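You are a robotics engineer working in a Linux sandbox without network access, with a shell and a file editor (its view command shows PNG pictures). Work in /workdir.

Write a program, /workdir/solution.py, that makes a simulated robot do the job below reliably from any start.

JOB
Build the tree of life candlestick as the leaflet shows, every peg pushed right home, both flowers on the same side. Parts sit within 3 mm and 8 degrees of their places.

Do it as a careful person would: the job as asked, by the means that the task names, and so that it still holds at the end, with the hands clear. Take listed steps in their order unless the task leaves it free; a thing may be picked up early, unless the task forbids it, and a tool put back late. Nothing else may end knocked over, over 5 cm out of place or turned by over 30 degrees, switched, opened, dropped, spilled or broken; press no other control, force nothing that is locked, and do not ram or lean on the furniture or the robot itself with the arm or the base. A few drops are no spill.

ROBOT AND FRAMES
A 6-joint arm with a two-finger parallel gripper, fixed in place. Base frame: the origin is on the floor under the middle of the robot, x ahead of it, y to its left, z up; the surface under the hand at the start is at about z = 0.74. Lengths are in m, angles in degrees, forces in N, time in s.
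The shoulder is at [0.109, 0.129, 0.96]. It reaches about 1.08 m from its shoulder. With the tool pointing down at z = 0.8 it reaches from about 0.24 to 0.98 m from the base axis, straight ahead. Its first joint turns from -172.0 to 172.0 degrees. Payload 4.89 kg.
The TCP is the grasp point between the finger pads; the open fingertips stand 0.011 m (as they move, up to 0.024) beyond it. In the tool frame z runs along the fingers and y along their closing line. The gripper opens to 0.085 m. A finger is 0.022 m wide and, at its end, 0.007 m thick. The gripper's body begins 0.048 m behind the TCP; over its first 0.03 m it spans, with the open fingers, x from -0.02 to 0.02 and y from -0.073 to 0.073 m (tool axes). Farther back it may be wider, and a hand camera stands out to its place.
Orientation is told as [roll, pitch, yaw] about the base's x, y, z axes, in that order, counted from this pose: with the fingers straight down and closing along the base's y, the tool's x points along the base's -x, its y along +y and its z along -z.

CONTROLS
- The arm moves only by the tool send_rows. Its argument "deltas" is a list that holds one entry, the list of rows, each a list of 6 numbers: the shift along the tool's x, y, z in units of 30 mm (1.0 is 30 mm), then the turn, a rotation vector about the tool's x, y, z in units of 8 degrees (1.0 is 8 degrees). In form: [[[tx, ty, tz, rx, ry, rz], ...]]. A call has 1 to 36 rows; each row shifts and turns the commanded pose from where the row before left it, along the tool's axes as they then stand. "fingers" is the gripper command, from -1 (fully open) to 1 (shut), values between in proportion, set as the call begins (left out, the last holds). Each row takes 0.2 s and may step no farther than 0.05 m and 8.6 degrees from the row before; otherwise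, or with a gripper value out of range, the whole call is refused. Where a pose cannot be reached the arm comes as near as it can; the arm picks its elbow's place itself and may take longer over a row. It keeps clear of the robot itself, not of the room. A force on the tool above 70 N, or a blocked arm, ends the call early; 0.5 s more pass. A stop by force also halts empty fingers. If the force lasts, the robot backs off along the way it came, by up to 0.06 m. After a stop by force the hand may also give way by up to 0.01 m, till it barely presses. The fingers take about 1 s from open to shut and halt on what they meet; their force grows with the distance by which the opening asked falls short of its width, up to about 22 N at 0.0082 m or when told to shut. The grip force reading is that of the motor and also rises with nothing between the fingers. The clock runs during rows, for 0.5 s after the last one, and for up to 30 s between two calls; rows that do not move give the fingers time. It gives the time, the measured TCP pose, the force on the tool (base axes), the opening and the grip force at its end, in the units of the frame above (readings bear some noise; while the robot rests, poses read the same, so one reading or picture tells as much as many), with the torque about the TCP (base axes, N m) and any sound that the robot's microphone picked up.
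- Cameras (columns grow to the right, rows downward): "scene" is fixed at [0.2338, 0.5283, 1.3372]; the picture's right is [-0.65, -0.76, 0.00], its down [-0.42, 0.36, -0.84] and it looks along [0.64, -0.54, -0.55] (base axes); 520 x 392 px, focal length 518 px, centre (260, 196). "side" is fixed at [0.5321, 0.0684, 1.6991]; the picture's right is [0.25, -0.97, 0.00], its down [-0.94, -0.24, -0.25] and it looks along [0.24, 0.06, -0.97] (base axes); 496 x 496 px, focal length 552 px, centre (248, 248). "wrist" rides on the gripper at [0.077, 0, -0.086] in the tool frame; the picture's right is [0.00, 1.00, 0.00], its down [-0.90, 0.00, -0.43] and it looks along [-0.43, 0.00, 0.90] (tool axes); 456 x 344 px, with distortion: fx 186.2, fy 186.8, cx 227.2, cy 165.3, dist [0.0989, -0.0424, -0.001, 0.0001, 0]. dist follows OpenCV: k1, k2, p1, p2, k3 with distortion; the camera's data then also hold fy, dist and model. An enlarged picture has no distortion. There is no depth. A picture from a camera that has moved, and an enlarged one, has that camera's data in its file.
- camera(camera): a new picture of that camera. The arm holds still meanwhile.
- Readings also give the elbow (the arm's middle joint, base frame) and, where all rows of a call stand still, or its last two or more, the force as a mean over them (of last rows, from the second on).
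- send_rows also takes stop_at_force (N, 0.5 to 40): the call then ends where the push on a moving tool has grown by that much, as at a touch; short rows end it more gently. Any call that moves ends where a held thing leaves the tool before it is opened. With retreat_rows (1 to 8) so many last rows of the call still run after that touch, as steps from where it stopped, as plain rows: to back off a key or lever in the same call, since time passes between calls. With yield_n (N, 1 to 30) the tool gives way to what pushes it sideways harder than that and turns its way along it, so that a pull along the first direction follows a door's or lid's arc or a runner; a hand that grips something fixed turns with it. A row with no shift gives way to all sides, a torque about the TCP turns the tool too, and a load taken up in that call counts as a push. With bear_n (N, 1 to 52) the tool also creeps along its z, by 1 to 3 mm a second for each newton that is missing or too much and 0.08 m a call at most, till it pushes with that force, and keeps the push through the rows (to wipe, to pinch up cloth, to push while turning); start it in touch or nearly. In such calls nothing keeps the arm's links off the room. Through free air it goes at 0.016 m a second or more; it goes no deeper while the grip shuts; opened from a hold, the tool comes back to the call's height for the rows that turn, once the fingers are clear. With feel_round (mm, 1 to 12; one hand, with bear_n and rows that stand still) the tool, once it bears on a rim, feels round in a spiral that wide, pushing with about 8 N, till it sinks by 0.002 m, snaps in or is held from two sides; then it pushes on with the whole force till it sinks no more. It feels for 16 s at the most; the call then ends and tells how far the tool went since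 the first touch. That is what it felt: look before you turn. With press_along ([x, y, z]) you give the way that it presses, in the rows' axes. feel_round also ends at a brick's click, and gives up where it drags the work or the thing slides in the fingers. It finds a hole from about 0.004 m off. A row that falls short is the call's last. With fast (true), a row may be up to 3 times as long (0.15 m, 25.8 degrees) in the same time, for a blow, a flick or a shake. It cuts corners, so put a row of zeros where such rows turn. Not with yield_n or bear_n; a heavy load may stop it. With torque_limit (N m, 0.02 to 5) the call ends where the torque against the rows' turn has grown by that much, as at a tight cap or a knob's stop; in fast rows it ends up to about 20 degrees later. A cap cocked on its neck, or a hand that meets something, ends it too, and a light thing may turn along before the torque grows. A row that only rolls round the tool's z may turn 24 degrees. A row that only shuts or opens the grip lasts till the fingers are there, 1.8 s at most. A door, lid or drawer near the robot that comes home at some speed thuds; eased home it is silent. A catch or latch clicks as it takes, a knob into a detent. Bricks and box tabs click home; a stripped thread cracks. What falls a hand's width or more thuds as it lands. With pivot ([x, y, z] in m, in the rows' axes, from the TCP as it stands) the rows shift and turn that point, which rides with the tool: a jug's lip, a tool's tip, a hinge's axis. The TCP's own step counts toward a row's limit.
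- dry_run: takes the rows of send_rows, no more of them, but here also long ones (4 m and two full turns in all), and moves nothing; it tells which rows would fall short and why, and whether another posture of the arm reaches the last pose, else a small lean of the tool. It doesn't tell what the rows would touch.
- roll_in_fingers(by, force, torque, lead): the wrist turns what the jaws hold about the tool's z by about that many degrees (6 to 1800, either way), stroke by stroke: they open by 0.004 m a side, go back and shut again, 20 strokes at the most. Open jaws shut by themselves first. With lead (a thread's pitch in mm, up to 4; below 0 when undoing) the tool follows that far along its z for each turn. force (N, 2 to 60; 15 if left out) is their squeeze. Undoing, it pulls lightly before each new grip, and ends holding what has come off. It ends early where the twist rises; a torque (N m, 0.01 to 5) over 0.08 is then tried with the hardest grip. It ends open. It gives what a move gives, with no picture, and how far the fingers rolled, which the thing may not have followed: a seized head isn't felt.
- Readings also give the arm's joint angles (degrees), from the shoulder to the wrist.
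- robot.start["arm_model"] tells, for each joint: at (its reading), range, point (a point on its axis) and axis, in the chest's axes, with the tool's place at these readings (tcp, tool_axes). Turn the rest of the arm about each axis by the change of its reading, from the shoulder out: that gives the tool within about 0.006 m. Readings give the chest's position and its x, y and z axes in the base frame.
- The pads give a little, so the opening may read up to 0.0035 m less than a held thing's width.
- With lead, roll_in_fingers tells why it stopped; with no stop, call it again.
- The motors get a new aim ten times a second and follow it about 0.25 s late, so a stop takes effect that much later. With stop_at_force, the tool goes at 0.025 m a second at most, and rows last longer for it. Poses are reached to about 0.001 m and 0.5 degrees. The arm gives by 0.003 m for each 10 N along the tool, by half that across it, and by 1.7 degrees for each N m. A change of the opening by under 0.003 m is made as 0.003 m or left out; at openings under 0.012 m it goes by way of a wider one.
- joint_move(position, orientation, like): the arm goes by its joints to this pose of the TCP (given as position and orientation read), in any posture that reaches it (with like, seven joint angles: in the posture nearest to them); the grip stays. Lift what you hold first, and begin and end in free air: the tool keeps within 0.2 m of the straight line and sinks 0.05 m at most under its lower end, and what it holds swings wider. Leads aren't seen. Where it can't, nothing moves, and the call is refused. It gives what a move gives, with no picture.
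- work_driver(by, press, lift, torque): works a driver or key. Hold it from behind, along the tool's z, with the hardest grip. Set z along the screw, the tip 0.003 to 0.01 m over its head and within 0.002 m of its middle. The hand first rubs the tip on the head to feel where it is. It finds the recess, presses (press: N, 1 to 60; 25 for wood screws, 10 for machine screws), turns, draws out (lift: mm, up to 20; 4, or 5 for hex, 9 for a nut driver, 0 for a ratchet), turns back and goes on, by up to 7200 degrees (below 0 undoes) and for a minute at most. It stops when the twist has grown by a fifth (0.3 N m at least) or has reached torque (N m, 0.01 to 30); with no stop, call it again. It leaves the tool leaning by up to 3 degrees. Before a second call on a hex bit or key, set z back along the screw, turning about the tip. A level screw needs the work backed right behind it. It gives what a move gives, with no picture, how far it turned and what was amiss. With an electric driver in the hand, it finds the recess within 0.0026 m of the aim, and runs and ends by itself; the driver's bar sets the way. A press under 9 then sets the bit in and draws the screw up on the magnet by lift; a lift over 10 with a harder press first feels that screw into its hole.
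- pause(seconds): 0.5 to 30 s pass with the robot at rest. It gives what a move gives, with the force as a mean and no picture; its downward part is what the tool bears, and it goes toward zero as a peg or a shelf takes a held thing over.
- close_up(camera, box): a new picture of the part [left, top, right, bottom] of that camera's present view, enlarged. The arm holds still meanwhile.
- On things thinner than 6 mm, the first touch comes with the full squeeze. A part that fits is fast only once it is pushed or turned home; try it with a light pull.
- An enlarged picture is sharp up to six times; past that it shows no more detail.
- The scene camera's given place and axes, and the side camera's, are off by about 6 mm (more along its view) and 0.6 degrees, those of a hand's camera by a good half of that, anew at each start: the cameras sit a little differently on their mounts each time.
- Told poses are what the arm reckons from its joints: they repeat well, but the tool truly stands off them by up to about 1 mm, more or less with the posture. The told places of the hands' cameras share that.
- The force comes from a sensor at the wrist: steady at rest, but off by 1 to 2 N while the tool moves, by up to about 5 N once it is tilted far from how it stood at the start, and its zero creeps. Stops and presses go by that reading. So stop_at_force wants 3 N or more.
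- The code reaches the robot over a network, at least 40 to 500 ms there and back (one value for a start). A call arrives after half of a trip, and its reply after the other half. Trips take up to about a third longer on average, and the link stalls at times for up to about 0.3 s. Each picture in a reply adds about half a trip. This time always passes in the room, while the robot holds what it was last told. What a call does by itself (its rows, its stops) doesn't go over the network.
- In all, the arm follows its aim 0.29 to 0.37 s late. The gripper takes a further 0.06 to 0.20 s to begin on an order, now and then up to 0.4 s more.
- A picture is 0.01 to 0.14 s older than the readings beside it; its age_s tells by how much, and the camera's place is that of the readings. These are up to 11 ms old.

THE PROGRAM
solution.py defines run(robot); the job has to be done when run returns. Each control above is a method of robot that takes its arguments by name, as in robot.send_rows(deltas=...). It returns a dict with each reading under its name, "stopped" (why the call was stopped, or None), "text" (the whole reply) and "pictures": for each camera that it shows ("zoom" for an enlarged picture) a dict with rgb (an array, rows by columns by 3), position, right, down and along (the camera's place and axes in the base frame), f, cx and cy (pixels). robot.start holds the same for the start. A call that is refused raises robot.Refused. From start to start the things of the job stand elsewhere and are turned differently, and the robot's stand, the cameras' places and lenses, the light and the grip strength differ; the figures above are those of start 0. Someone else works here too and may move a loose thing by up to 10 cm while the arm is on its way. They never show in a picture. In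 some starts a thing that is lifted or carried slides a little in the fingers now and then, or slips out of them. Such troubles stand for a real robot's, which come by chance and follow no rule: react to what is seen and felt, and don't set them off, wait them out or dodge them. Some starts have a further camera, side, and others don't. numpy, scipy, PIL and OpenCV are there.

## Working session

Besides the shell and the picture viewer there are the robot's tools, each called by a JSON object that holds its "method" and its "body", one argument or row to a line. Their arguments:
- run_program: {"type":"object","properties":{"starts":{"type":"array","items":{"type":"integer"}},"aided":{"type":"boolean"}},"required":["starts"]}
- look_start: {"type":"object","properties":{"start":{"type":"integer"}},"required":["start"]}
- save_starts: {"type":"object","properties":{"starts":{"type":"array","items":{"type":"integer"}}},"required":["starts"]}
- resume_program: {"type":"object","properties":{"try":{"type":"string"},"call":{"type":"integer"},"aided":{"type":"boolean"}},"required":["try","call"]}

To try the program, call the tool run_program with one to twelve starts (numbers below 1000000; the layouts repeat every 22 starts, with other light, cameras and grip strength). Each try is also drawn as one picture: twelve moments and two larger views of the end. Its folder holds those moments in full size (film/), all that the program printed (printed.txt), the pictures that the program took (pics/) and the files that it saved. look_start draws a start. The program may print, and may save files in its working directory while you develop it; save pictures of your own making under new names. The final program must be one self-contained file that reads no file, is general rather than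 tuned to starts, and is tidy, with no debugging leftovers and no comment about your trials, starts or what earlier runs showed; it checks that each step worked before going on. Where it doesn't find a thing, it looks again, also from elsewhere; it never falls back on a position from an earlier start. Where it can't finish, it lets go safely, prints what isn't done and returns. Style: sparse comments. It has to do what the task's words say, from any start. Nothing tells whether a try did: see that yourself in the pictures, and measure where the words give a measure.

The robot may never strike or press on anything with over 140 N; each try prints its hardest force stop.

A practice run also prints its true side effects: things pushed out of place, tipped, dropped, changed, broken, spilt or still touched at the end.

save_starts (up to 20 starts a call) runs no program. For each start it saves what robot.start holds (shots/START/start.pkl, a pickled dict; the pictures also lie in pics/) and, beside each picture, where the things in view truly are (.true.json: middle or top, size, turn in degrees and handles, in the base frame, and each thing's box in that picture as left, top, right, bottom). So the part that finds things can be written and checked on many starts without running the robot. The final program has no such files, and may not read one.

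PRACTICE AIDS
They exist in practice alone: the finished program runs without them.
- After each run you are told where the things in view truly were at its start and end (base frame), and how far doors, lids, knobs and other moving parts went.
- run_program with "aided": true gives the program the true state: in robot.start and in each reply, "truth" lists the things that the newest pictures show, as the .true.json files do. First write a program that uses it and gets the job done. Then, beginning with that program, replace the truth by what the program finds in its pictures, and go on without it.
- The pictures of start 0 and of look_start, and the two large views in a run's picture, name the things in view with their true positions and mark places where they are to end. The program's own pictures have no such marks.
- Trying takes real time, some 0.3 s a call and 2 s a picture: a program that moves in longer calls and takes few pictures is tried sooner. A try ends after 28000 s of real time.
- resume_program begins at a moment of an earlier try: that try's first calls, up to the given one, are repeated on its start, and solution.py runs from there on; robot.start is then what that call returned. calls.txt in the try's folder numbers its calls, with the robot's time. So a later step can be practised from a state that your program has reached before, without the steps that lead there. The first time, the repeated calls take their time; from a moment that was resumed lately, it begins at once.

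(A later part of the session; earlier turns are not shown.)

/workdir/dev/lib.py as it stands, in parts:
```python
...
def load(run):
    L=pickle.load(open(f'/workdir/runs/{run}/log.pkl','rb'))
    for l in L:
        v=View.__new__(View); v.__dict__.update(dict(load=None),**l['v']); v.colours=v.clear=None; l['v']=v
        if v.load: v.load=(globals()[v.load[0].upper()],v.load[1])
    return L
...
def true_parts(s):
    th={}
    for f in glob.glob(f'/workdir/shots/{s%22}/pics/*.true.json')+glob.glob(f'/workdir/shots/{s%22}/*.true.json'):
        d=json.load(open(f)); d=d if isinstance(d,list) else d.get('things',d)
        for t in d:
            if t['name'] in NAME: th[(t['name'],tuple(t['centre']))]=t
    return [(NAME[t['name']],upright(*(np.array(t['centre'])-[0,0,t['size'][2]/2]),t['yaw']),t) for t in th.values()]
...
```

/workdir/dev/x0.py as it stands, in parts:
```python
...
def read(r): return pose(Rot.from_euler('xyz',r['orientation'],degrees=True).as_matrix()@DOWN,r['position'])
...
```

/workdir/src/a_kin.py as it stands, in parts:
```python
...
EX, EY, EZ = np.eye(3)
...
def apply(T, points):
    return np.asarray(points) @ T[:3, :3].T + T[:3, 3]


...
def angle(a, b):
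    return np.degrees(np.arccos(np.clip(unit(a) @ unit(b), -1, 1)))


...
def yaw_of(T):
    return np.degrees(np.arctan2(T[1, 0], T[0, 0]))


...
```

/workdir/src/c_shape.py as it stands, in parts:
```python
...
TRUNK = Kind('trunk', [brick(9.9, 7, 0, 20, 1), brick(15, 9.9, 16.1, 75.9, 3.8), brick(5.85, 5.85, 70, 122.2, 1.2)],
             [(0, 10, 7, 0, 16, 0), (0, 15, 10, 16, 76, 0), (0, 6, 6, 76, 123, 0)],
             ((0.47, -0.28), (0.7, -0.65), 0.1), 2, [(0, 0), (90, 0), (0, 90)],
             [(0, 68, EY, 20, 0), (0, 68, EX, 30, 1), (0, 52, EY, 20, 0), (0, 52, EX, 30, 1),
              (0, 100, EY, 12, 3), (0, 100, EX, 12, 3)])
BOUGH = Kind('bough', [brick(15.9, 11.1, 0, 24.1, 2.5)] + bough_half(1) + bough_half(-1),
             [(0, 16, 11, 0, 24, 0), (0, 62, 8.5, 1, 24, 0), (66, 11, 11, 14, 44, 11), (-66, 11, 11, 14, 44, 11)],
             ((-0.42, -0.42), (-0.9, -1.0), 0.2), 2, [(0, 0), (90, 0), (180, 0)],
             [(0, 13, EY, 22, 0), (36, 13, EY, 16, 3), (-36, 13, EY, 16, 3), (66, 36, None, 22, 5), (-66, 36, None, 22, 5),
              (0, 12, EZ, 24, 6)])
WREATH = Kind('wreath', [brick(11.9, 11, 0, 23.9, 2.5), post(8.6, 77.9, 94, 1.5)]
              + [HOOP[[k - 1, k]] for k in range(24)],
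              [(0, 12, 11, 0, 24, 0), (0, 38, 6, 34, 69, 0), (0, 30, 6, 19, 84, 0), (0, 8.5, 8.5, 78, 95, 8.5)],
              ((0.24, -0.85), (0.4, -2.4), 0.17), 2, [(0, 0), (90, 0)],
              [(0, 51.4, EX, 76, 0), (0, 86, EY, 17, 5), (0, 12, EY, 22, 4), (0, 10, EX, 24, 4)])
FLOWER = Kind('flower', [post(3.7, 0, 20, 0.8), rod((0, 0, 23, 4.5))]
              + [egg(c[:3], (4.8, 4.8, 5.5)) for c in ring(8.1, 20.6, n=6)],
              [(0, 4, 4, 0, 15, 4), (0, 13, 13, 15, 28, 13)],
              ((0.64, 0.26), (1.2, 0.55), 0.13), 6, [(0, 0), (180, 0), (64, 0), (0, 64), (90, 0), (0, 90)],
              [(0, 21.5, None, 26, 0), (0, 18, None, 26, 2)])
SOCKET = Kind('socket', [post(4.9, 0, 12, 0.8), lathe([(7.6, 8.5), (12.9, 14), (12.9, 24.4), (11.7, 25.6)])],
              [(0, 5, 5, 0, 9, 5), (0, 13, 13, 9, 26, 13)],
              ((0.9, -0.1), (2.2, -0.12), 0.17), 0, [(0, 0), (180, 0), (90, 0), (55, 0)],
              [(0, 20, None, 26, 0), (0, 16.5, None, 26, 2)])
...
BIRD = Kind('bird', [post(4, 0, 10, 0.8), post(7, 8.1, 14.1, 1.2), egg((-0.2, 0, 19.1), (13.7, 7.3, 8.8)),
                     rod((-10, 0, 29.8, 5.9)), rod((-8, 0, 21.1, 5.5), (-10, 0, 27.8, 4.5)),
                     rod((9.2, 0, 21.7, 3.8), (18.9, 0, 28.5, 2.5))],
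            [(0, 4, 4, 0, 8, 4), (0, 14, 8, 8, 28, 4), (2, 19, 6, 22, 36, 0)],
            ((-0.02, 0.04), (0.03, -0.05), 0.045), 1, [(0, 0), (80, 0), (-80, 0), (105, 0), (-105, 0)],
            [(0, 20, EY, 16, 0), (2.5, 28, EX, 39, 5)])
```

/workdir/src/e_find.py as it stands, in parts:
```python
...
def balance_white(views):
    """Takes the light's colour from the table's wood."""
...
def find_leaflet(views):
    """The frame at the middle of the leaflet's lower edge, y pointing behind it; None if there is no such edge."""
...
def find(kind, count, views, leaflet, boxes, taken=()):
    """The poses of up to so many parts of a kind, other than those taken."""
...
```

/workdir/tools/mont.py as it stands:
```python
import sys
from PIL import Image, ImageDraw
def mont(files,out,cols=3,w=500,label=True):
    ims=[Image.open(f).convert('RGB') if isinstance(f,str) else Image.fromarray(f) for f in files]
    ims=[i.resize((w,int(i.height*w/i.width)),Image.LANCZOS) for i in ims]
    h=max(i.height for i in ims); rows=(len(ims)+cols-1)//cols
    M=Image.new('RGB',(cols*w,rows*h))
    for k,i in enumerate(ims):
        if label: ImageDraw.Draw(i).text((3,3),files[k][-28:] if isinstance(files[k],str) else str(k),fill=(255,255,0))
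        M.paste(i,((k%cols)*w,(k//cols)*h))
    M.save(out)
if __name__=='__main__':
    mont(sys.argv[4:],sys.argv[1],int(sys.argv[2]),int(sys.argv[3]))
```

```bash
cd /workdir && cat src/e_find.py; cat dev/lib.py dev/dbg.py dev/t_find.py
```

```text
# ---------------------------------------------------------------- finding things

AREA = np.array([(0.25, -0.5), (1.2, 0.6)])
PAPER = ((0.0, 0.0), (0.04, -0.07), 0.035)
BARE = ((0.1, -0.17), (0.17, -0.32), 0.04)
ODD_COLOURS = [((-0.5, -0.05), (-1.6, 0.1), 0.15), ((0.25, 0.5), (0.5, 1.0), 0.13)]
HOLES = np.array([(-72, -26, 0), (-72, 26, 0), (-22, -26, 0), (-22, 26, 0), (26, 0, 0)]) * MM
CANDLE_HOLES = np.array([(72, -26, 0), (72, 26, 0)]) * MM
DRILLED_TOP, PEGGED_TOP = TABLE + 0.018, TABLE + 0.022
LEVELS = (TABLE, TABLE + 0.009, DRILLED_TOP, PEGGED_TOP)


def lattice(*spans):
    return np.stack(np.meshgrid(*spans, indexing='ij'), -1)


def level_grid(step, z):
    return lattice(np.arange(*AREA[:, 0], step), np.arange(*AREA[:, 1], step), [z])[:, :, 0]


def read_off(views, points, layer):
    """A layer of each view at the points, and where the views see them past the hand."""
    values, seen = [], []
    for view in views:
        if view.clear is None:
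            corners = np.array(list(itertools.product((-1, 1), repeat=3)))
            shapes = [np.c_[apply(box.T, corners * box.half), np.zeros(8)] for box in hand_boxes(view)]
            covered = paint(hulls(shapes, np.eye(4), view), view.size) | (view.rgb.max(2) == 0)
            view.clear = 1 - cv2.dilate(covered, np.ones((5, 5)))
        pixels = view.project(points)
        values.append(sample(layer(view), pixels))
        seen.append(view.inside(pixels, 1) & (sample(view.clear, pixels) > 0))
    return np.array(values), np.array(seen)


def likeness(views, points, tint):
    """The mean and the least likeness to a tint at the points, over the views that see them."""
    like, seen = read_off(views, points, lambda view: colours(view).like(tint))
    count = seen.sum(0)
    return (like * seen).sum(0) / np.maximum(count, 1), np.where(seen, like, 1).min(0) * (count >= min(2, len(views)))


def balance_white(views):
    """Takes the light's colour from the table's wood."""
    points = lattice(np.arange(0.55, 0.85, 0.004), np.arange(-0.12, 0.22, 0.004), [TABLE])
    rgb, seen = read_off(views, points, lambda view: cv2.blur(view.rgb, (3, 3)).astype(np.float32))
    found = tints(rgb[seen])
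    wood = np.median(found, 0)
    for radius in (0.12, 0.08, 0.05, 0.05):
        wood = np.median(found[np.linalg.norm(found - wood, axis=1) < radius], 0)
    Colours.white = wood - WOOD


def find_leaflet(views):
    """The frame at the middle of the leaflet's lower edge, y pointing behind it; None if there is no such edge."""
    step = 0.004
    grid = level_grid(step, TABLE)
    paper, wood = (likeness(views, grid, tint)[0].astype(np.float32) for tint in (PAPER, BARE))
    middle, best = np.array([*grid.mean((0, 1))[:2], TABLE]), (0.45, None)
    local = lattice(*[np.arange(-0.6, 0.6, step)] * 2, [0])[:, :, 0]
    for yaw in np.arange(-180, 0, 1.5):
        points = apply(upright(*middle, yaw), local)
        cells = (points[..., 1::-1] - AREA[0, ::-1]) / step
        white, bare = sample(paper, cells), sample(wood, cells)
        edge = np.roll(cv2.blur(white, (3, 105)), -2, 1) * np.roll(cv2.blur(bare, (3, 105)), 2, 1)
        ends = np.roll(cv2.blur(white, (3, 3)), -2, 1)
        score = edge - 0.15 * (np.roll(ends, 56, 0) + np.roll(ends, -56, 0))
        k = np.unravel_index(score.argmax(), score.shape)
        if score[k] > best[0]:
            best = score[k], upright(*points[k], yaw)
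    return best[1]


def leaflet_boxes(T):
    """The leaflet, the back of the table, and the neighbours' things on both sides."""
    slope = T @ pose(turn(EX, 59))
    return [Box(slope @ pose(at=(0, 0.155, -0.03)), (0.218, 0.158, 0.033)),
            Box(slope @ pose(at=(0, 0.17, -0.09)), (0.9, 0.17, 0.03)),
            Box(T @ pose(at=(0, 0.5, 0.3)), (1.2, 0.25, 0.5)),
            Box(T @ pose(at=(0.75, -0.2, 0)), (0.27, 0.4, 0.13))]


def find_drilled_block(views):
    """The drilled block's pose from its holes, x pointing to the candles."""
    step = 0.0012
    grid = level_grid(step, DRILLED_TOP)
    bright, seen = read_off(views, grid, lambda view: colours(view).smooth[..., 0])
    around = np.array([cv2.morphologyEx(b, cv2.MORPH_CLOSE, np.ones((13, 13))) for b in bright])
    dark = (np.clip(1 - bright / (around + 1), 0, 0.5) * seen).sum(0) / np.maximum(seen.sum(0), 1)
    wooden = cv2.blur(likeness(views, grid, ((0.05, -0.08), (0.17, -0.3), 0.05))[0], (17, 17))
    _, _, stats, centres = cv2.connectedComponentsWithStats(((dark > 0.24) & (wooden > 0.55)).astype(np.uint8))
    round_ = (stats[:, 4] > 18) & (stats[:, 2:4].max(1) < 14) & (stats[:, 4] > 0.5 * stats[:, 2:4].max(1) ** 2)
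    spots = (AREA[0] + step * centres[round_, ::-1]) @ [1, 1j]
    holes, best = HOLES[:, :2] @ [1, 1j], (3.6, None)
    for (a, b), (p, q) in itertools.product(itertools.permutations(spots[:60], 2), itertools.combinations(holes, 2)):
        if abs(abs(b - a) - abs(q - p)) < 0.003:
            apart = np.abs((a + (holes - p) * (b - a) / (q - p))[:, None] - spots)
            hit = apart.min(1) < 0.004
            if hit.sum() >= 3:
                own, found = holes[hit], spots[apart.argmin(1)[hit]]
                yaw = np.angle(np.vdot(own - own.mean(), found - found.mean()))
                at = found.mean() - own.mean() * np.exp(1j * yaw)
                T = upright(at.real, at.imag, DRILLED_TOP, np.degrees(yaw))
                candles = apply(T, CANDLE_HOLES)[:, None] + np.linspace(0.01, 0.04, 6)[:, None] * EZ
                score = hit.sum() + 1.5 * likeness(views, candles, CANDLE.tint)[0].mean()
                if score > best[0]:
                    best = score, T
    return best[1]


def find_clutter(views, leaflet):
    """Boxes round the dish and the packet, told by their colours."""
    step = 0.004
    grid = level_grid(step, TABLE + 0.012)
    odd = np.max([likeness(views, grid, tint)[0] for tint in ODD_COLOURS], 0) > 0.45
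    odd &= apply(inv(leaflet), grid)[..., 1] < 0
    count, labels = cv2.connectedComponents(cv2.dilate(odd.astype(np.uint8), np.ones((3, 3))))
    boxes = []
    for k in range(1, count):
        if (odd & (labels == k)).sum() > 25:
            (x, y), size, yaw = cv2.minAreaRect(grid[labels == k][:, :2].astype(np.float32))
            boxes.append(Box(upright(x, y, TABLE + 0.01, yaw), (size[0] / 2, size[1] / 2, 0.01)))
    return boxes


def candidates(kind, views, leaflet):
    """Places on the table where the views agree on the part's colour, the likeliest first."""
    step = 0.004
    heights = [h for h in (0.006, 0.013, 0.02, 0.028, 0.037, 0.048, 0.062) if h < 2 * kind.middle[2] + 0.012]
    grid = level_grid(step, TABLE)
    mass = sum(likeness(views, grid + h * EZ, kind.tint)[1] for h in heights).astype(np.float32)
    local = apply(inv(leaflet), grid)
    mass *= local[..., 1] < np.where(np.abs(local[..., 0]) < 0.22, -0.003, 0.06)
    size = np.clip(kind.radius / 3, 0.005, 0.025) / step
    score = cv2.GaussianBlur(mass, (0, 0), size) - kind.pale * 1.5 * cv2.GaussianBlur(mass, (0, 0), 3 * size)
    peaks = (score >= cv2.dilate(score, np.ones((int(3 * size) | 1,) * 2))) & (score > 0.08)
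    return grid[peaks][np.argsort(-score[peaks])]


def guesses(kind, near, views):
    """Resting poses near a place that put the part on its colour in all views, the likeliest first."""
    step = max(kind.radius / 30, 0.0012)
    n, reach = int(kind.radius / step) + 9, 8
    origin = np.array([near[0] - n * step, near[1] - n * step, TABLE])
    top = 0.024 + 2 * max(kind.middle[2], 0.013)
    mean, least = likeness(views, origin + step * lattice(*[np.arange(2 * n + 1)] * 2, np.arange(int(top / step) + 2)), kind.tint)
    volume = (mean + least) / 2
    shifts = lattice(*[np.arange(-reach, reach + 1)] * 2, [0]).reshape(-1, 3)
    found = []
    for rest in kind.rests:
        span = 360 if abs(rest[2, 2]) < 0.99 else 360 / kind.fold if kind.fold else 1
        options = []
        for yaw in np.arange(0, span, 12):
            T = kind.lying(turn(EZ, yaw) @ rest, near[0], near[1], TABLE)
            for level in LEVELS:
                cells = ((apply(T, kind.inner) + (level - TABLE) * EZ - origin) / step).round().astype(int)
                strides = np.array(volume.strides) // volume.itemsize
                scores = volume.ravel().take((cells @ strides)[None] + (shifts @ strides)[:, None], mode='clip').mean(1)
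                lift = (level - TABLE) * EZ
                options.append((scores.max() - 0.02 * (level > TABLE), shifted(T, step * shifts[scores.argmax()] + lift)))
        options.sort(key=lambda o: -o[0])
        chosen = options[:1]
        for score, T in options:
            if len(chosen) < 3 and all(gap(T, other)[1] > 50 or gap(T, other)[0] > 0.008 for _, other in chosen):
                chosen.append((score, T))
        found += chosen
    found.sort(key=lambda o: -o[0])
    return [T for score, T in found[:9] if score > max(0.3, found[0][0] - 0.17)]


def settled(kind, T):
    """The pose set straight, if the part stands on a known level; else None."""
    level = min(LEVELS, key=lambda z: abs(z - kind.lowest(T)))
    up = EZ * np.sign(T[2, 2])
    if angle(T[:3, 2], up) > 7 or abs(level - kind.lowest(T)) > 0.003:
        return None
    return kind.lying(swing(T[:3, 2], up) @ T[:3, :3], *apply(T, kind.middle)[:2], level)


STANDING, LYING = spread((8, 8, 0.4), (0.3, 0.3, 15)), spread((8, 8, 3), (8, 8, 15))


def locate(kind, near, views, boxes, starts=()):
    """The pose near a place that fits the views best, and how well."""
    best = None, 0.0
    for T in list(starts) + guesses(kind, near, views):
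        T, met = fit(kind, T, views, LYING, boxes, (4, 3, 2, 1.3, 1, 0.8))
        straight = settled(kind, T)
        if straight is not None:
            straight, other = fit(kind, straight, views, STANDING, boxes, (1.5, 1, 0.8))
            if other > met - 0.06:
                T, met = straight, other + 0.02
        met *= min(1, 0.5 + likeness(views, apply(T, kind.inner), kind.tint)[0].mean() / 1.3)
        if met > best[1]:
            best = T, met
        if met > 0.97:
            break
    return best


def find(kind, count, views, leaflet, boxes, taken=()):
    """The poses of up to so many parts of a kind, other than those taken."""
    found = []
    for near in candidates(kind, views, leaflet)[:count + 5]:
        known = list(taken) + [T for _, T in found]
        if any(np.linalg.norm((apply(T, kind.middle) - near)[:2]) < 0.018 for T in known):
            continue
        T, met = locate(kind, near, views, boxes)
        if met > 0.5 and all(np.linalg.norm(apply(T, kind.middle) - apply(K, kind.middle)) > 0.012 for K in known):
            found.append((met, T))
        if sum(met > 0.8 for met, _ in found) >= count:
            break
    return [T for _, T in sorted(found, key=lambda f: -f[0])[:count]]
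import sys, json, glob, os, time; sys.path.insert(0,'/workdir/tools')
from mont import mont
_src=''.join(open(f).read() for f in sorted(glob.glob('/workdir/src/[a-y]_*.py')))
exec(_src+open('/workdir/dev/dbg.py').read())
def pic(path, me=np.eye(4), width=.085):
    d=json.load(open(path.replace('.png','.json'))); d['rgb']=cv2.imread(path)[...,::-1].copy()
    if 'f' not in d: print(d.keys())
    return View(d, me, width)
def load(run):
    L=pickle.load(open(f'/workdir/runs/{run}/log.pkl','rb'))
    for l in L:
        v=View.__new__(View); v.__dict__.update(dict(load=None),**l['v']); v.colours=v.clear=None; l['v']=v
        if v.load: v.load=(globals()[v.load[0].upper()],v.load[1])
    return L
FIX={0:((1.009,.319,-52),(.954,-.009,-40),(.678,.227,-41)),2:((.981,.195,-38),(.877,-.134,-45),(.6,.091,-44)),5:((.974,.31,-44),(.75,-.065,-38),(.593,.125,-29)),
7:((.824,.32,-46),(.771,-.099,-45),(.563,.169,-56)),11:((.876,.325,-44),(.806,-.064,-45),None),12:((.912,.358,-46),(.786,-.052,-55),(.531,.146,-35)),
14:((.958,.282,-49),(.877,-.064,-45),(.598,.169,-60)),15:((.906,.254,-35),(.841,-.099,-45),(.548,.102,-39)),17:((1.034,.232,-39),(.901,-.102,-48),(.712,.217,-62)),19:(None,(.983,-.028,-45),(.74,.259,-30))}
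NAME={'candlestick foot':FOOT,'clay trunk':TRUNK,'clay bough':BOUGH,'clay wreath':WREATH,'clay bird':BIRD,'candle socket':SOCKET,'candle':CANDLE,'clay flower':FLOWER}
def true_parts(s):
    th={}
    for f in glob.glob(f'/workdir/shots/{s%22}/pics/*.true.json')+glob.glob(f'/workdir/shots/{s%22}/*.true.json'):
        d=json.load(open(f)); d=d if isinstance(d,list) else d.get('things',d)
        for t in d:
            if t['name'] in NAME: th[(t['name'],tuple(t['centre']))]=t
    return [(NAME[t['name']],upright(*(np.array(t['centre'])-[0,0,t['size'][2]/2]),t['yaw']),t) for t in th.values()]
def ortho(v,T,xr,yr,z=0,s=2):
    u=np.arange(xr[0]*s,xr[1]*s)/s; w=np.arange(yr[1]*s,yr[0]*s,-1)/s
    G=np.zeros((len(w),len(u),3))+z; G[...,0]=u[None]; G[...,1]=w[:,None]
    px=v.project(apply(T,G*MM)).astype(np.float32); return cv2.remap(v.rgb,px[...,0],px[...,1],cv2.INTER_CUBIC)


import pickle
np.set_printoptions(precision=4, suppress=True, linewidth=200)
LOG = []
KEYS = {'clock','position','orientation','wrist_force','ft_torque','grip_width','finger_force','joint angles','elbow','chest position','chest axes',"joints allow a turn about the tool's z of",'mean force'}
def say(a, tag=''):
    r = a.last
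    print(tag, f"t={r['clock']}", (a.at[:3,3]*1e3).round(1), 'aim-at', ((a.aim[:3,3]-a.at[:3,3])*1e3).round(1), 'F', a.force.round(1), 'M', r['ft_torque'], 'w', r['grip_width'], r['finger_force'], r['stopped'] or '', [l for l in r['text'].split('\n') if l.split(':')[0] not in KEYS] or '')
def keep(v, tag, **k):
    LOG.append(dict(tag=tag, v=dict(v.__dict__,colours=None,clear=None,load=None if v.load is None else (v.load[0].name,v.load[1])), **k)); return v
def dump(): pickle.dump(LOG, open('log.pkl', 'wb'))
def truth(r, name): return [t for t in r['truth'] if name in t['name'] and 'size' in t]
def truth_boxes(r, skip=()):
    return [Box(upright(*t['centre'], t['yaw']), np.array(t['size'])/2) for t in r['truth'] if 'size' in t and not any(s in t['name'] for s in skip)]
def cube(P, h): return np.array(P) + h*np.array(list(itertools.product((-1,1),repeat=3)))*.6
def draw(v, items, name=None):
    im = cv2.resize(v.rgb, None, fx=2, fy=2, interpolation=cv2.INTER_CUBIC)
    for kind, T in items:
        P, N = silhouette(kind.pieces, T, v, [])
        for q in (v.project(P) if len(P) else []): cv2.circle(im, tuple(((q*2+.5)*16).round().astype(int).tolist()), 12, (0,255,255), -1, cv2.LINE_AA, 4)
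    if name: cv2.imwrite(name, im[..., ::-1])
    return im
def show(T): return f"{(T[:3,3]*1e3).round(1)} z{np.degrees(T[:2,2]).round(1)} yaw {yaw_of(T):.1f}"
exec(open('/workdir/dev/lib.py').read())
for s in map(int,sys.argv[1:]):
    L=load(f'014_start{s}'); V=[L[k]['v'] for k in (0,2,4)]; t=time.time()
    balance_white(V); lf=find_leaflet(V); t1=time.time(); db=find_drilled_block(V); cl=find_clutter(V,lf); t2=time.time()
    e=lambda T,x,off,dy: 'None' if T is None or x is None else f"{((inv(upright(x[0],x[1],T[2,3],x[2]+dy)@pose(at=off))@T)[:2,3]*1e3).round()} {(yaw_of(T)-x[2]-dy+180)%360-180:.1f}"
    print(s,'leaflet',e(lf,FIX[s][0],(0,-.093,0),0),'block',e(db,FIX[s][1],(0,0,0),90),'clutter',[(b.T[:2,3].round(2).tolist(),(b.half[:2]*2e3).round().tolist()) for b in cl],f'{t1-t:.1f} {t2-t1:.1f}')
    f=candidates(FOOT,V,lf); F=[T for k,T,_ in true_parts(s) if k is FOOT][0]; print('   foot',((f[:2]-F[:3,3])*1e3).round().tolist())
```

```bash
cd /workdir && cat dev/x1.py; ls runs | tail -30; ls shots; ls view | head -50
```

```text
class X:
    def __init__(s,robot,truth0):
        s.a=Arm(robot); s.robot=robot; s.n=0
        s.fixed=[Box(upright(1.03,.16,.873,-49),[.21,.08,.135])] if truth0 is None else truth0
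    def to(s,T,boxes,extra=None):
        b=hand_balls(s.a.opening)
        if extra is not None: b=np.vstack([b,extra])
        legs=find_path(s.a.aim,T,b,boxes+s.fixed)
        if legs is None: raise Trouble(f'no path {clearance([s.a.aim,T],b,boxes+s.fixed)}')
        if not s.a.travel(legs): say(s.a,'TRAVEL')
    def snap(s,v,items,tag):
        s.n+=1; draw(v,items,f'd{s.n:02d}_{tag}.png')
    def calibrate(s,F,boxes):
        a=s.a; foot=upright(F[0],F[1],TABLE); sights=[]; first=None
        for yaw,tilt,off in [(0,0,[0,0,0]),(0,0,[0,-.13,0]),(-90,20,[0,0,0]),(-150,0,[-.05,0,0]),(90,0,[-.02,0,0]),(20,30,[0,0,0])]:
            s.to(looking_at(np.array(F)+off,yaw,tilt,.25),boxes); v=a.close_up(apply(foot,FOOT.corners),0)
            f=foot_in(v,foot)
            if first is None: first=foot=f
            f=upright(*f[:3,3],yaw_of(f)+30*round((yaw_of(first)-yaw_of(f))/30))
            sights.append((v,*match_dots(v,f,.003)))
        a.mount_error,foot,rms=mount_from_dots(sights,upright(*foot[:2,3],TABLE,yaw_of(foot)))
        print('cal',a.mount_error[:3,3]*1e3,np.degrees(rotvec(a.mount_error[:3,:3])),show(foot),rms,[len(x[1]) for x in sights])
        return foot
    def see(s,kind,T,stiff,tag,views=None,reaches=(4,2.5,1.5,1,.8,.8)):
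        v=s.a.close_up(apply(T,kind.corners),.1)
        T2,met=fit(alone(kind),T,[v]+(views or []),stiff,reaches); s.snap(v,[(kind,T2)],tag)
        print(tag,show(T2),'met %.2f'%met,'moved',((T2[:3,3]-T[:3,3])*1e3).round(1)); return T2,v
def grasp(point,width,depth,lean=0,yaw=0):
    rot=turn(EZ,yaw)@turn(EY,-lean)@DOWN
    return pose(rot,np.array(point)*MM-rot[:,2]*(fingertip(width)-depth*MM))
STAND=spread((10,10,.4),(.2,.2,10))
def resumed(robot, me=([-2.65,1.8,-3.65],[.1,-.01,-.1])):
    st=pickle.load(open('/workdir/shots/8/start.pkl','rb'))
    class R:
        def __getattr__(s,k): return getattr(robot,k)
    r=R(); now=robot.send_rows(deltas=[[[0]*6]]); pic=robot.camera(camera='wrist'); r.start=dict(now,pictures=pic['pictures'])
    x=X(r,None); x.a.mount_error=pose(turn(np.radians(me[1])),np.array(me[0])*MM); x.a.opening=now['grip_width']
    return x
def pick(x,kind,T,G,B,opening,tag,stiff=STAND,lift=.05):
    a=x.a; a.fingers(opening); back=-(T@G)[:3,2]
    x.to(shifted(T@G,.07*back),B); T,v=x.see(kind,T,stiff,tag)
    a.line(shifted(T@G,.03*back),rest=1); T,v=x.see(kind,T,stiff,tag,[v])
    a.line(a.aim@inv(v.tool)@T@G,rest=1); T,v=x.see(kind,T,stiff,tag); print('rel',show(G@inv(v.tool)@T))
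    a.fingers(0,rest=2); say(a,'grip'); T,v=x.see(kind,T,spread(.7,1.5),'gripped'); H=inv(v.tool)@T; print('rel',show(G@H))
    a.line(shifted(a.aim,lift*EZ),step=.01,rest=3); say(a,'lift');T,v=x.see(kind,a.at@H,spread(.7,1.5),'held'); H=inv(v.tool)@T; print('rel',show(G@H))
    return H
def place(x,kind,H,G,goal,depth,B,opening,tag,off=(0,0,0),fmax=3):
    a=x.a
    x.to(shifted(goal@inv(H),(depth+.012)*EZ),B,kind.balls(H))
    for k in range(2):
        T,v=x.see(kind,a.at@H,spread(.5,1.5),'held'); H=inv(v.tool)@T; print('rel',show(G@H),'in goal',show(inv(goal)@T))
        a.line(shifted(goal,(depth+.003)*EZ+off)@inv(T)@a.aim,rest=3); say(a,'over')
    f0=a.force[2]
    for k in range(30):
        a.line(shifted(a.aim,-.002*EZ),rest=3); print('   ',((inv(goal)@a.at@H)[:3,3]*1e3).round(1),a.force.round(1),a.last['text'].split('\n')[-1][:60] if 'sound' in a.last['text'] else '')
        if a.force[2]-f0>fmax or (inv(goal)@a.at@H)[2,3]<-.007: break
    T,v=x.see(kind,a.at@H,spread(.5,1.5),'in'); print('in goal',show(inv(goal)@T))
    a.line(shifted(a.aim,.0015*EZ),rest=3)
    a.fingers(opening,rest=2); a.line(shifted(a.aim,-.05*a.aim[:3,2]),step=.01); T,v=x.see(kind,T,spread(1,2),'done'); print('in goal',show(inv(goal)@T))
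    return T
002_start0
003_start15
003_start2
003_start4
003_start5
004_start8
005_start8
006_start8
008_start8
009_start8
010_start8
011_start8
012_start8
013_start8
014_start0
014_start11
014_start12
014_start14
014_start15
014_start17
014_start19
014_start2
014_start5
014_start7
0
1
10
11
12
13
14
15
16
17
18
19
2
22
23
24
25
26
27
28
29
3
30
31
32
33
34
35
36
37
38
39
4
40
41
5
6
7
8
9
a.png
b.png
p0_0.png
p0_2.png
p0_4.png
p14_0.png
p14_2.png
p14_4.png
p15_0.png
p15_2.png
p15_4.png
scene.png
side.png
```

View /workdir/start0/pics/000_scene.png

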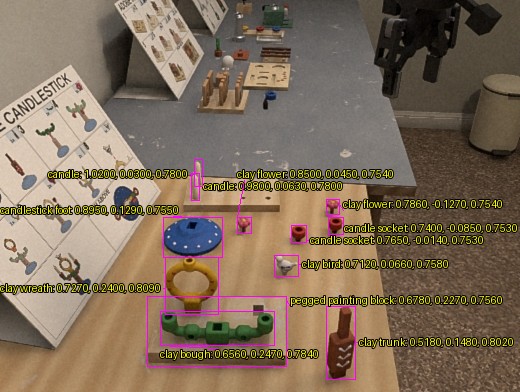

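View /workdir/view/p15_4.png

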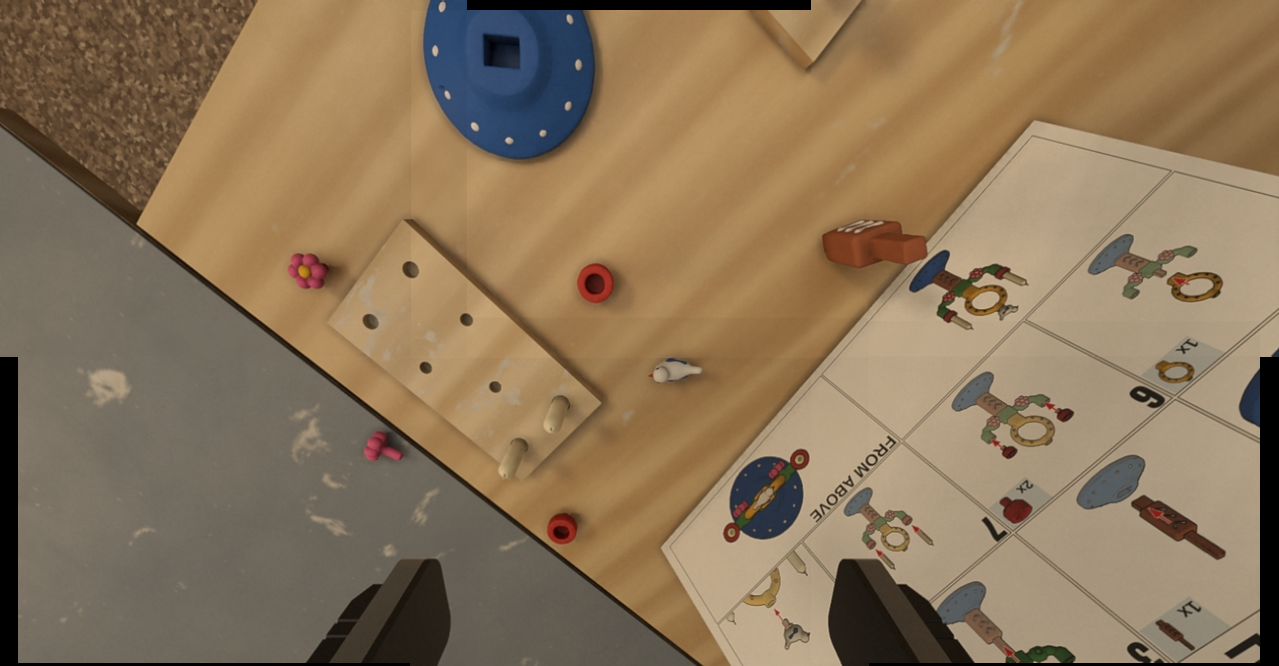

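```bash
cd /workdir && cat dev/e5.py dev/e4.py; cat tools/mont.py; python3 - <<'E'
exec(open('/workdir/dev/lib.py').read())
for s in (2,5,15):
    for k,T,t in true_parts(s): print(s,k.name,t)
E
```

```text
def run(robot):
    a=Arm(robot)
    for at,yaw,lean in [((.66,.20,1.17),-25,-3),((.69,-.14,1.17),25,-3),((.81,.03,1.08),0,0)]:
        T=pose(turn(EZ,yaw)@turn(EY,-lean)@DOWN,at)
        legs=find_path(a.aim,T,hand_balls(.085),[]); a.travel(legs)
        keep(a.panorama(),'pan'); keep(a.picture(),'wide')
    dump()
def run(robot):
    x=resumed(robot); a=x.a
    foot=upright(.8612,.0355,.74,-4.5); trunk=upright(.8617,.036,.7527,-5); bough=upright(.8614,.0362,.830,-9.5)
    wreath=upright(.684,.070,.762,45); bird=upright(.7,-.096,.74,179); so=upright(.707,-.224,.74); ca=upright(.983,-.07,.749)
    tree=FOOT.boxes(foot)+TRUNK.boxes(trunk)+BOUGH.boxes(bough)
    B=tree+WREATH.boxes(wreath)+BIRD.boxes(bird)+SOCKET.boxes(so)+FLOWER.boxes(upright(.828,-.232,.74))+CANDLE.boxes(ca)+CANDLE.boxes(upright(1.015,-.111,.749))+[Box(upright(.942,-.135,.749,-52),[.05,.095,.009])]
    a.fingers(.052); B+=FLOWER.boxes(bough@pose(np.c_[EX,EZ,-EY],(-.0361,-.0006,.0131)))
    want=upright(.8614,.036,.83,-4.5)
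    P=want@grasp((-36.1,-6.5,13.1),.03,8)
    x.to(shifted(P,.05*EZ),B); b,v=x.see(BOUGH,bough,spread((2,2,.5),(2,2,4)),'b')
    a.line(P,step=.01,rest=1); x.snap(a.picture(),[],'pre')
    for w in (.044,.040,.037,.034,.031,0):
        a.fingers(w,rest=3); say(a,'pinch'); 
    b,v=x.see(BOUGH,want,spread((2,2,.5),(2,2,4)),'b')
    a.fingers(.04,rest=3); a.line(shifted(P,.06*EZ),step=.01);b,v=x.see(BOUGH,want,spread((2,2,.5),(2,2,4)),'b')
    fl,v=x.see(FLOWER,b@pose(np.c_[EX,EZ,-EY],(-.0361,.0064,.0131)),spread(2,(3,30,3)),'fl'); print('flower in bough',show(inv(b)@fl))
    G=grasp((0,0,84),.017,6)
    H=pick(x,WREATH,wreath,G,B,.034,'wreath',spread((10,10,2),(.3,.3,10)))
    B=[q for q in B if np.linalg.norm(q.T[:2,3]-wreath[:2,3])>.01]
    w=place(x,WREATH,H,G,b@pose(at=(0,0,.024)),.022,B,.034,'wreath')
    B+=WREATH.boxes(w)
    b,v=x.see(BOUGH,b,spread((2,2,.5),(2,2,4)),'b')
    G=grasp((0,0,19),.026,5,10)
    H=pick(x,SOCKET,so,G,B,.042,'socket')
    s=place(x,SOCKET,H,G,b@pose(at=(-.0659,0,.0347)),.009,B,.04,'socket',fmax=1.5)
    B+=SOCKET.boxes(s)
    G=grasp((0,0,45),.013,6,20)
    H=pick(x,CANDLE,ca,G,B,.03,'candle',spread((10,10,1),(1,1,1)))
    c=place(x,CANDLE,H,G,s@pose(at=(0,0,.014)),.012,B,.03,'candle',fmax=1.5)
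    B+=CANDLE.boxes(c)
    G=grasp((0,0,20),.016,5,10,180)
    H=pick(x,BIRD,bird,G,B,.034,'bird')
    c=place(x,BIRD,H,G,w@pose(turn(EZ,180),at=(0,0,.0855)),.009,B,.03,'bird')
    keep(a.picture('scene'),'s')
import sys
from PIL import Image, ImageDraw
def mont(files,out,cols=3,w=500,label=True):
    ims=[Image.open(f).convert('RGB') if isinstance(f,str) else Image.fromarray(f) for f in files]
    ims=[i.resize((w,int(i.height*w/i.width)),Image.LANCZOS) for i in ims]
    h=max(i.height for i in ims); rows=(len(ims)+cols-1)//cols
    M=Image.new('RGB',(cols*w,rows*h))
    for k,i in enumerate(ims):
        if label: ImageDraw.Draw(i).text((3,3),files[k][-28:] if isinstance(files[k],str) else str(k),fill=(255,255,0))
        M.paste(i,((k%cols)*w,(k//cols)*h))
    M.save(out)
if __name__=='__main__':
    mont(sys.argv[4:],sys.argv[1],int(sys.argv[2]),int(sys.argv[3]))
2 foot {'name': 'candlestick foot', 'centre': [0.731, 0.02, 0.755], 'size': [0.108, 0.108, 0.03], 'yaw': -69.0, 'tilt': 0, 'foot_top_z': [0.74, 0.77], 'box': [257, 216, 307, 253]}
2 trunk {'name': 'clay trunk', 'centre': [0.679, -0.172, 0.802], 'size': [0.03, 0.02, 0.124], 'yaw': 20.0, 'tilt': 0, 'foot_top_z': [0.74, 0.863], 'box': [226, 255, 244, 304]}
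2 bough {'name': 'clay bough', 'centre': [0.578, 0.112, 0.784], 'size': [0.154, 0.022, 0.044], 'yaw': 46.0, 'tilt': 0, 'foot_top_z': [0.762, 0.806], 'box': [195, 166, 254, 198]}
2 wreath {'name': 'clay wreath', 'centre': [0.649, 0.102, 0.809], 'size': [0.076, 0.022, 0.095], 'yaw': 46.0, 'tilt': 0, 'foot_top_z': [0.762, 0.857], 'box': [239, 164, 269, 203]}
2 bird {'name': 'clay bird', 'centre': [1.004, -0.082, 0.758], 'size': [0.039, 0.016, 0.037], 'yaw': -131.0, 'tilt': 0, 'foot_top_z': [0.74, 0.777], 'box': [406, 278, 421, 295]}
2 socket {'name': 'candle socket', 'centre': [0.744, -0.244, 0.753], 'size': [0.026, 0.026, 0.027], 'yaw': 151.0, 'tilt': 0, 'foot_top_z': [0.74, 0.767], 'box': [253, 326, 268, 343]}
2 candle {'name': 'candle', 'centre': [0.909, -0.065, 0.78], 'size': [0.013, 0.013, 0.062], 'yaw': -45.0, 'tilt': 0, 'foot_top_z': [0.749, 0.811], 'box': [359, 254, 370, 276]}
2 flower {'name': 'clay flower', 'centre': [0.874, -0.027, 0.754], 'size': [0.026, 0.026, 0.028], 'yaw': 169.0, 'tilt': 0, 'foot_top_z': [0.74, 0.768], 'box': [340, 250, 353, 263]}
2 socket {'name': 'candle socket', 'centre': [0.622, -0.088, 0.753], 'size': [0.026, 0.026, 0.027], 'yaw': 11.0, 'tilt': 0, 'foot_top_z': [0.74, 0.767], 'box': [213, 250, 226, 265]}
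2 candle {'name': 'candle', 'centre': [0.946, -0.102, 0.78], 'size': [0.013, 0.013, 0.062], 'yaw': -45.0, 'tilt': 0, 'foot_top_z': [0.749, 0.811], 'box': [377, 271, 389, 295]}
2 flower {'name': 'clay flower', 'centre': [0.93, -0.222, 0.754], 'size': [0.026, 0.026, 0.028], 'yaw': 145.0, 'tilt': 180, 'foot_top_z': [0.74, 0.768], 'box': [361, 341, 376, 356]}
5 foot {'name': 'candlestick foot', 'centre': [0.774, 0.203, 0.755], 'size': [0.108, 0.108, 0.03], 'yaw': -140.0, 'tilt': 0, 'foot_top_z': [0.74, 0.77], 'box': [289, 196, 331, 233]}
5 trunk {'name': 'clay trunk', 'centre': [0.586, 0.348, 0.802], 'size': [0.03, 0.02, 0.124], 'yaw': -52.0, 'tilt': 0, 'foot_top_z': [0.74, 0.863], 'box': [252, 124, 262, 159]}
5 bough {'name': 'clay bough', 'centre': [0.567, 0.139, 0.784], 'size': [0.154, 0.022, 0.044], 'yaw': 61.0, 'tilt': 0, 'foot_top_z': [0.762, 0.806], 'box': [198, 182, 248, 224]}
5 wreath {'name': 'clay wreath', 'centre': [0.638, 0.148, 0.809], 'size': [0.076, 0.022, 0.095], 'yaw': 61.0, 'tilt': 0, 'foot_top_z': [0.762, 0.857], 'box': [240, 189, 264, 219]}
5 bird {'name': 'clay bird', 'centre': [0.826, -0.132, 0.758], 'size': [0.039, 0.016, 0.037], 'yaw': 145.0, 'tilt': 0, 'foot_top_z': [0.74, 0.777], 'box': [289, 331, 301, 346]}
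5 socket {'name': 'candle socket', 'centre': [0.905, 0.109, 0.753], 'size': [0.026, 0.026, 0.027], 'yaw': 107.0, 'tilt': 0, 'foot_top_z': [0.74, 0.767], 'box': [348, 250, 360, 262]}
5 candle {'name': 'candle', 'centre': [0.773, 0.008, 0.78], 'size': [0.013, 0.013, 0.062], 'yaw': -38.0, 'tilt': 0, 'foot_top_z': [0.749, 0.811], 'box': [286, 266, 293, 281]}
5 flower {'name': 'clay flower', 'centre': [0.692, -0.025, 0.749], 'size': [0.026, 0.026, 0.028], 'yaw': -136.0, 'tilt': 64, 'foot_top_z': [0.729, 0.77], 'box': [245, 275, 256, 288]}
5 socket {'name': 'candle socket', 'centre': [0.72, 0.087, 0.753], 'size': [0.026, 0.026, 0.027], 'yaw': -21.0, 'tilt': 0, 'foot_top_z': [0.74, 0.767], 'box': [271, 238, 282, 249]}
5 candle {'name': 'candle', 'centre': [0.814, -0.024, 0.78], 'size': [0.013, 0.013, 0.062], 'yaw': -38.0, 'tilt': 0, 'foot_top_z': [0.749, 0.811], 'box': [300, 283, 307, 298]}
5 flower {'name': 'clay flower', 'centre': [0.757, -0.098, 0.763], 'size': [0.026, 0.026, 0.028], 'yaw': -38.0, 'tilt': 0, 'foot_top_z': [0.749, 0.777], 'box': [263, 309, 275, 320]}
15 foot {'name': 'candlestick foot', 'centre': [0.647, -0.05, 0.755], 'size': [0.108, 0.108, 0.03], 'yaw': 86.0, 'tilt': 0, 'foot_top_z': [0.74, 0.77], 'box': [215, 210, 266, 249]}
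15 trunk {'name': 'clay trunk', 'centre': [0.753, 0.179, 0.802], 'size': [0.03, 0.02, 0.124], 'yaw': 109.0, 'tilt': 0, 'foot_top_z': [0.74, 0.863], 'box': [342, 157, 357, 206]}
15 bough {'name': 'clay bough', 'centre': [0.525, 0.12, 0.784], 'size': [0.154, 0.022, 0.044], 'yaw': 51.0, 'tilt': 0, 'foot_top_z': [0.762, 0.806], 'box': [225, 143, 289, 165]}
15 wreath {'name': 'clay wreath', 'centre': [0.597, 0.117, 0.809], 'size': [0.076, 0.022, 0.095], 'yaw': 51.0, 'tilt': 0, 'foot_top_z': [0.762, 0.857], 'box': [261, 141, 295, 179]}
15 bird {'name': 'clay bird', 'centre': [0.845, 0.061, 0.758], 'size': [0.039, 0.016, 0.037], 'yaw': 96.0, 'tilt': 0, 'foot_top_z': [0.74, 0.777], 'box': [344, 236, 356, 254]}
15 socket {'name': 'candle socket', 'centre': [0.99, -0.035, 0.753], 'size': [0.026, 0.026, 0.027], 'yaw': 75.0, 'tilt': 0, 'foot_top_z': [0.74, 0.767], 'box': [376, 312, 393, 330]}
15 candle {'name': 'candle', 'centre': [0.874, -0.03, 0.78], 'size': [0.013, 0.013, 0.062], 'yaw': -45.0, 'tilt': 0, 'foot_top_z': [0.749, 0.811], 'box': [329, 260, 339, 284]}
15 flower {'name': 'clay flower', 'centre': [0.773, -0.203, 0.754], 'size': [0.026, 0.026, 0.028], 'yaw': -90.0, 'tilt': 0, 'foot_top_z': [0.74, 0.768], 'box': [218, 296, 233, 311]}
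15 socket {'name': 'candle socket', 'centre': [0.781, 0.002, 0.753], 'size': [0.026, 0.026, 0.027], 'yaw': -9.0, 'tilt': 0, 'foot_top_z': [0.74, 0.767], 'box': [299, 238, 312, 253]}
15 candle {'name': 'candle', 'centre': [0.911, -0.066, 0.78], 'size': [0.013, 0.013, 0.062], 'yaw': -45.0, 'tilt': 0, 'foot_top_z': [0.749, 0.811], 'box': [332, 284, 343, 308]}
15 flower {'name': 'clay flower', 'centre': [0.917, -0.181, 0.753], 'size': [0.026, 0.026, 0.028], 'yaw': 153.0, 'tilt': 90, 'foot_top_z': [0.734, 0.771], 'box': [285, 344, 303, 360]}
```

```bash
cd /workdir && cat > dev/t_parts.py <<'E'
exec(open('/workdir/dev/lib.py').read())
def mid(k,T): return apply(T,k.middle)
for s in map(int,sys.argv[1:]):
    L=load(f'014_start{s}'); V=[L[k]['v'] for k in (0,2,4)]
    balance_white(V); lf=find_leaflet(V); tp=true_parts(s)
    for kind,n in ((TRUNK,1),(BOUGH,1),(WREATH,1),(FLOWER,2),(SOCKET,2),(BIRD,1)):
        t=time.time(); found=find(kind,n,V,lf,[]); dt=time.time()-t
        out=[]
        for k,T,th in tp:
            if k is kind:
                if not found: out.append('MISSING'); continue
                F=min(found,key=lambda F:np.linalg.norm(mid(k,F)-th['centre']))
                out.append(f"{((mid(k,F)-th['centre'])*1e3).round()} tilt {angle(F[:3,2],EZ):.0f}/{th['tilt']} dyaw {(yaw_of(F)-th['yaw']+180)%360-180:.0f}")
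        print(s,kind.name,len(found),out,f'{dt:.1f}s',flush=True)
E
python3 dev/t_parts.py 0 2 5 7 11 > /tmp/a.txt & python3 dev/t_parts.py 12 14 15 17 19 > /tmp/b.txt; wait; cat /tmp/a.txt /tmp/b.txt
```

```text
0 trunk 1 ['[-3.  2.  4.] tilt 0/0 dyaw -1'] 0.4s
0 bough 1 ['[-3.  2.  6.] tilt 1/0 dyaw -1'] 0.5s
0 wreath 1 ['[-2.  2.  6.] tilt 0/0 dyaw -1'] 0.4s
0 flower 2 ['[-1.  1.  1.] tilt 0/0 dyaw 179', '[-4.  1.  3.] tilt 9/0 dyaw -61'] 1.0s
0 socket 2 ['[-3.  1.  1.] tilt 0/0 dyaw 104', '[-2.  0.  1.] tilt 0/0 dyaw -59'] 0.4s
0 bird 1 ['[-2.  2.  4.] tilt 3/0 dyaw 0'] 1.7s
2 trunk 1 ['[4. 6. 8.] tilt 0/0 dyaw 2'] 0.5s
2 bough 1 ['[3. 2. 8.] tilt 1/0 dyaw -0'] 0.5s
2 wreath 1 ['[3. 2. 6.] tilt 0/0 dyaw 0'] 0.4s
2 flower 2 ['[3. 3. 5.] tilt 9/0 dyaw -180', '[ 3.  3. -0.] tilt 180/180 dyaw -119'] 1.0s
2 socket 2 ['[ 3.  5. 15.] tilt 176/0 dyaw -147', '[4. 4. 3.] tilt 9/0 dyaw -20'] 0.7s
2 bird 1 ['[-455.  104.   -4.] tilt 6/0 dyaw 82'] 2.6s
5 trunk 0 ['MISSING'] 0.3s
5 bough 1 ['[-2. -1.  1.] tilt 0/0 dyaw 1'] 0.4s
5 wreath 1 ['[-2.  1.  0.] tilt 0/0 dyaw -1'] 0.5s
5 flower 2 ['[-1.  2. -3.] tilt 71/64 dyaw 6', '[ 0. -0. -1.] tilt 16/0 dyaw 61'] 1.0s
5 socket 2 ['[ 4.  5. -1.] tilt 38/0 dyaw -155', '[-1.  2.  9.] tilt 180/0 dyaw 36'] 0.8s
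5 bird 1 ['[ 1.  0. -2.] tilt 2/0 dyaw 1'] 1.4s
7 trunk 1 ['[ 0. -1. -0.] tilt 0/0 dyaw 178'] 0.4s
7 bough 1 ['[-2. -1.  1.] tilt 0/0 dyaw 1'] 0.4s
7 wreath 1 ['[-2. -1.  1.] tilt 0/0 dyaw 1'] 0.4s
7 flower 0 ['MISSING', 'MISSING'] 0.9s
7 socket 2 ['[-0.  1.  1.] tilt 0/0 dyaw -140', '[ 0. -0. 14.] tilt 177/0 dyaw 133'] 0.3s
7 bird 1 ['[-0. -0.  6.] tilt 6/0 dyaw 1'] 2.5s
11 trunk 1 ['[-0. -1.  4.] tilt 0/0 dyaw -179'] 0.4s
11 bough 1 ['[ 1. -1.  4.] tilt 1/0 dyaw -0'] 0.3s
11 wreath 1 ['[ 0. -1.  5.] tilt 1/0 dyaw -0'] 0.5s
11 flower 2 ['[ 0. -1.  5.] tilt 1/0 dyaw 59', '[ -0.   1. -10.] tilt 17/180 dyaw -178'] 1.0s
11 socket 2 ['[ 0. -1. 18.] tilt 180/0 dyaw 107', '[-0. -1.  8.] tilt 0/0 dyaw -61'] 0.3s
11 bird 1 ['[ 1. -3.  6.] tilt 5/0 dyaw 0'] 0.5s
12 trunk 1 ['[-0. -1. -1.] tilt 0/0 dyaw 1'] 0.5s
12 bough 1 ['[-1.  1. -0.] tilt 0/0 dyaw -0'] 0.9s
12 wreath 1 ['[-1.  0.  0.] tilt 0/0 dyaw 1'] 0.6s
12 flower 2 ['[-4. -0. -1.] tilt 63/64 dyaw 51', '[-1. -1. -0.] tilt 0/0 dyaw -120'] 1.1s
12 socket 2 ['[-1. -1. -1.] tilt 3/0 dyaw -142', '[-1. -1. -0.] tilt 0/0 dyaw -155'] 0.3s
12 bird 1 ['[-1.  1.  0.] tilt 0/0 dyaw -1'] 0.4s
14 trunk 1 ['[-8.  6. -0.] tilt 0/0 dyaw 179'] 0.5s
14 bough 1 ['[-9.  3.  5.] tilt 2/0 dyaw 1'] 0.6s
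14 wreath 1 ['[-10.   2.   5.] tilt 1/0 dyaw 1'] 0.5s
14 flower 1 ['[-7.  2.  4.] tilt 1/0 dyaw 121', '[-156.  126.   -5.] tilt 1/0 dyaw 88'] 1.1s
14 socket 2 ['[-7.  1.  5.] tilt 2/0 dyaw 98', '[-9.  2. 17.] tilt 180/0 dyaw -22'] 0.7s
14 bird 1 ['[-124. -177.    3.] tilt 7/0 dyaw 133'] 2.6s
15 trunk 1 ['[-2. -1.  0.] tilt 0/0 dyaw 2'] 0.4s
15 bough 1 ['[-2. -2.  4.] tilt 0/0 dyaw 0'] 0.4s
15 wreath 1 ['[-2. -3.  5.] tilt 0/0 dyaw -0'] 0.4s
15 flower 2 ['[-2. -5. 14.] tilt 78/0 dyaw -103', '[-2. -3.  3.] tilt 91/90 dyaw -3'] 0.9s
15 socket 2 ['[ 1. -2.  1.] tilt 0/0 dyaw -70', '[-2. -2.  3.] tilt 3/0 dyaw 6'] 0.6s
15 bird 1 ['[ 1. -3.  2.] tilt 11/0 dyaw -1'] 2.5s
17 trunk 1 ['[-5. -3. -4.] tilt 1/0 dyaw 3'] 0.4s
17 bough 1 ['[-2.  2.  1.] tilt 0/0 dyaw -1'] 0.6s
17 wreath 1 ['[ 1.  0. -4.] tilt 0/0 dyaw 1'] 0.5s
17 flower 2 ['[-5. -7. -7.] tilt 74/180 dyaw 133', '[ 2. -9.  3.] tilt 78/0 dyaw -37'] 0.8s
17 socket 2 ['[-5. -6. -0.] tilt 51/0 dyaw -151', '[-1. -4. -0.] tilt 11/0 dyaw 138'] 0.7s
17 bird 1 ['[-2. -0.  0.] tilt 0/0 dyaw 0'] 2.4s
19 trunk 1 ['[-0. -1. -1.] tilt 0/0 dyaw 180'] 0.4s
19 bough 1 ['[-1. -1.  0.] tilt 0/0 dyaw 0'] 0.5s
19 wreath 1 ['[-2.  0.  1.] tilt 0/0 dyaw -0'] 0.7s
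19 flower 2 ['[-1. -1. -0.] tilt 0/0 dyaw 121', '[-1.  0.  1.] tilt 11/0 dyaw 2'] 1.0s
19 socket 2 ['[-0. -1.  0.] tilt 0/0 dyaw -17', '[-1. -1.  0.] tilt 0/0 dyaw 109'] 0.3s
19 bird 1 ['[-71. 557.   3.] tilt 9/0 dyaw 63'] 2.5s
```

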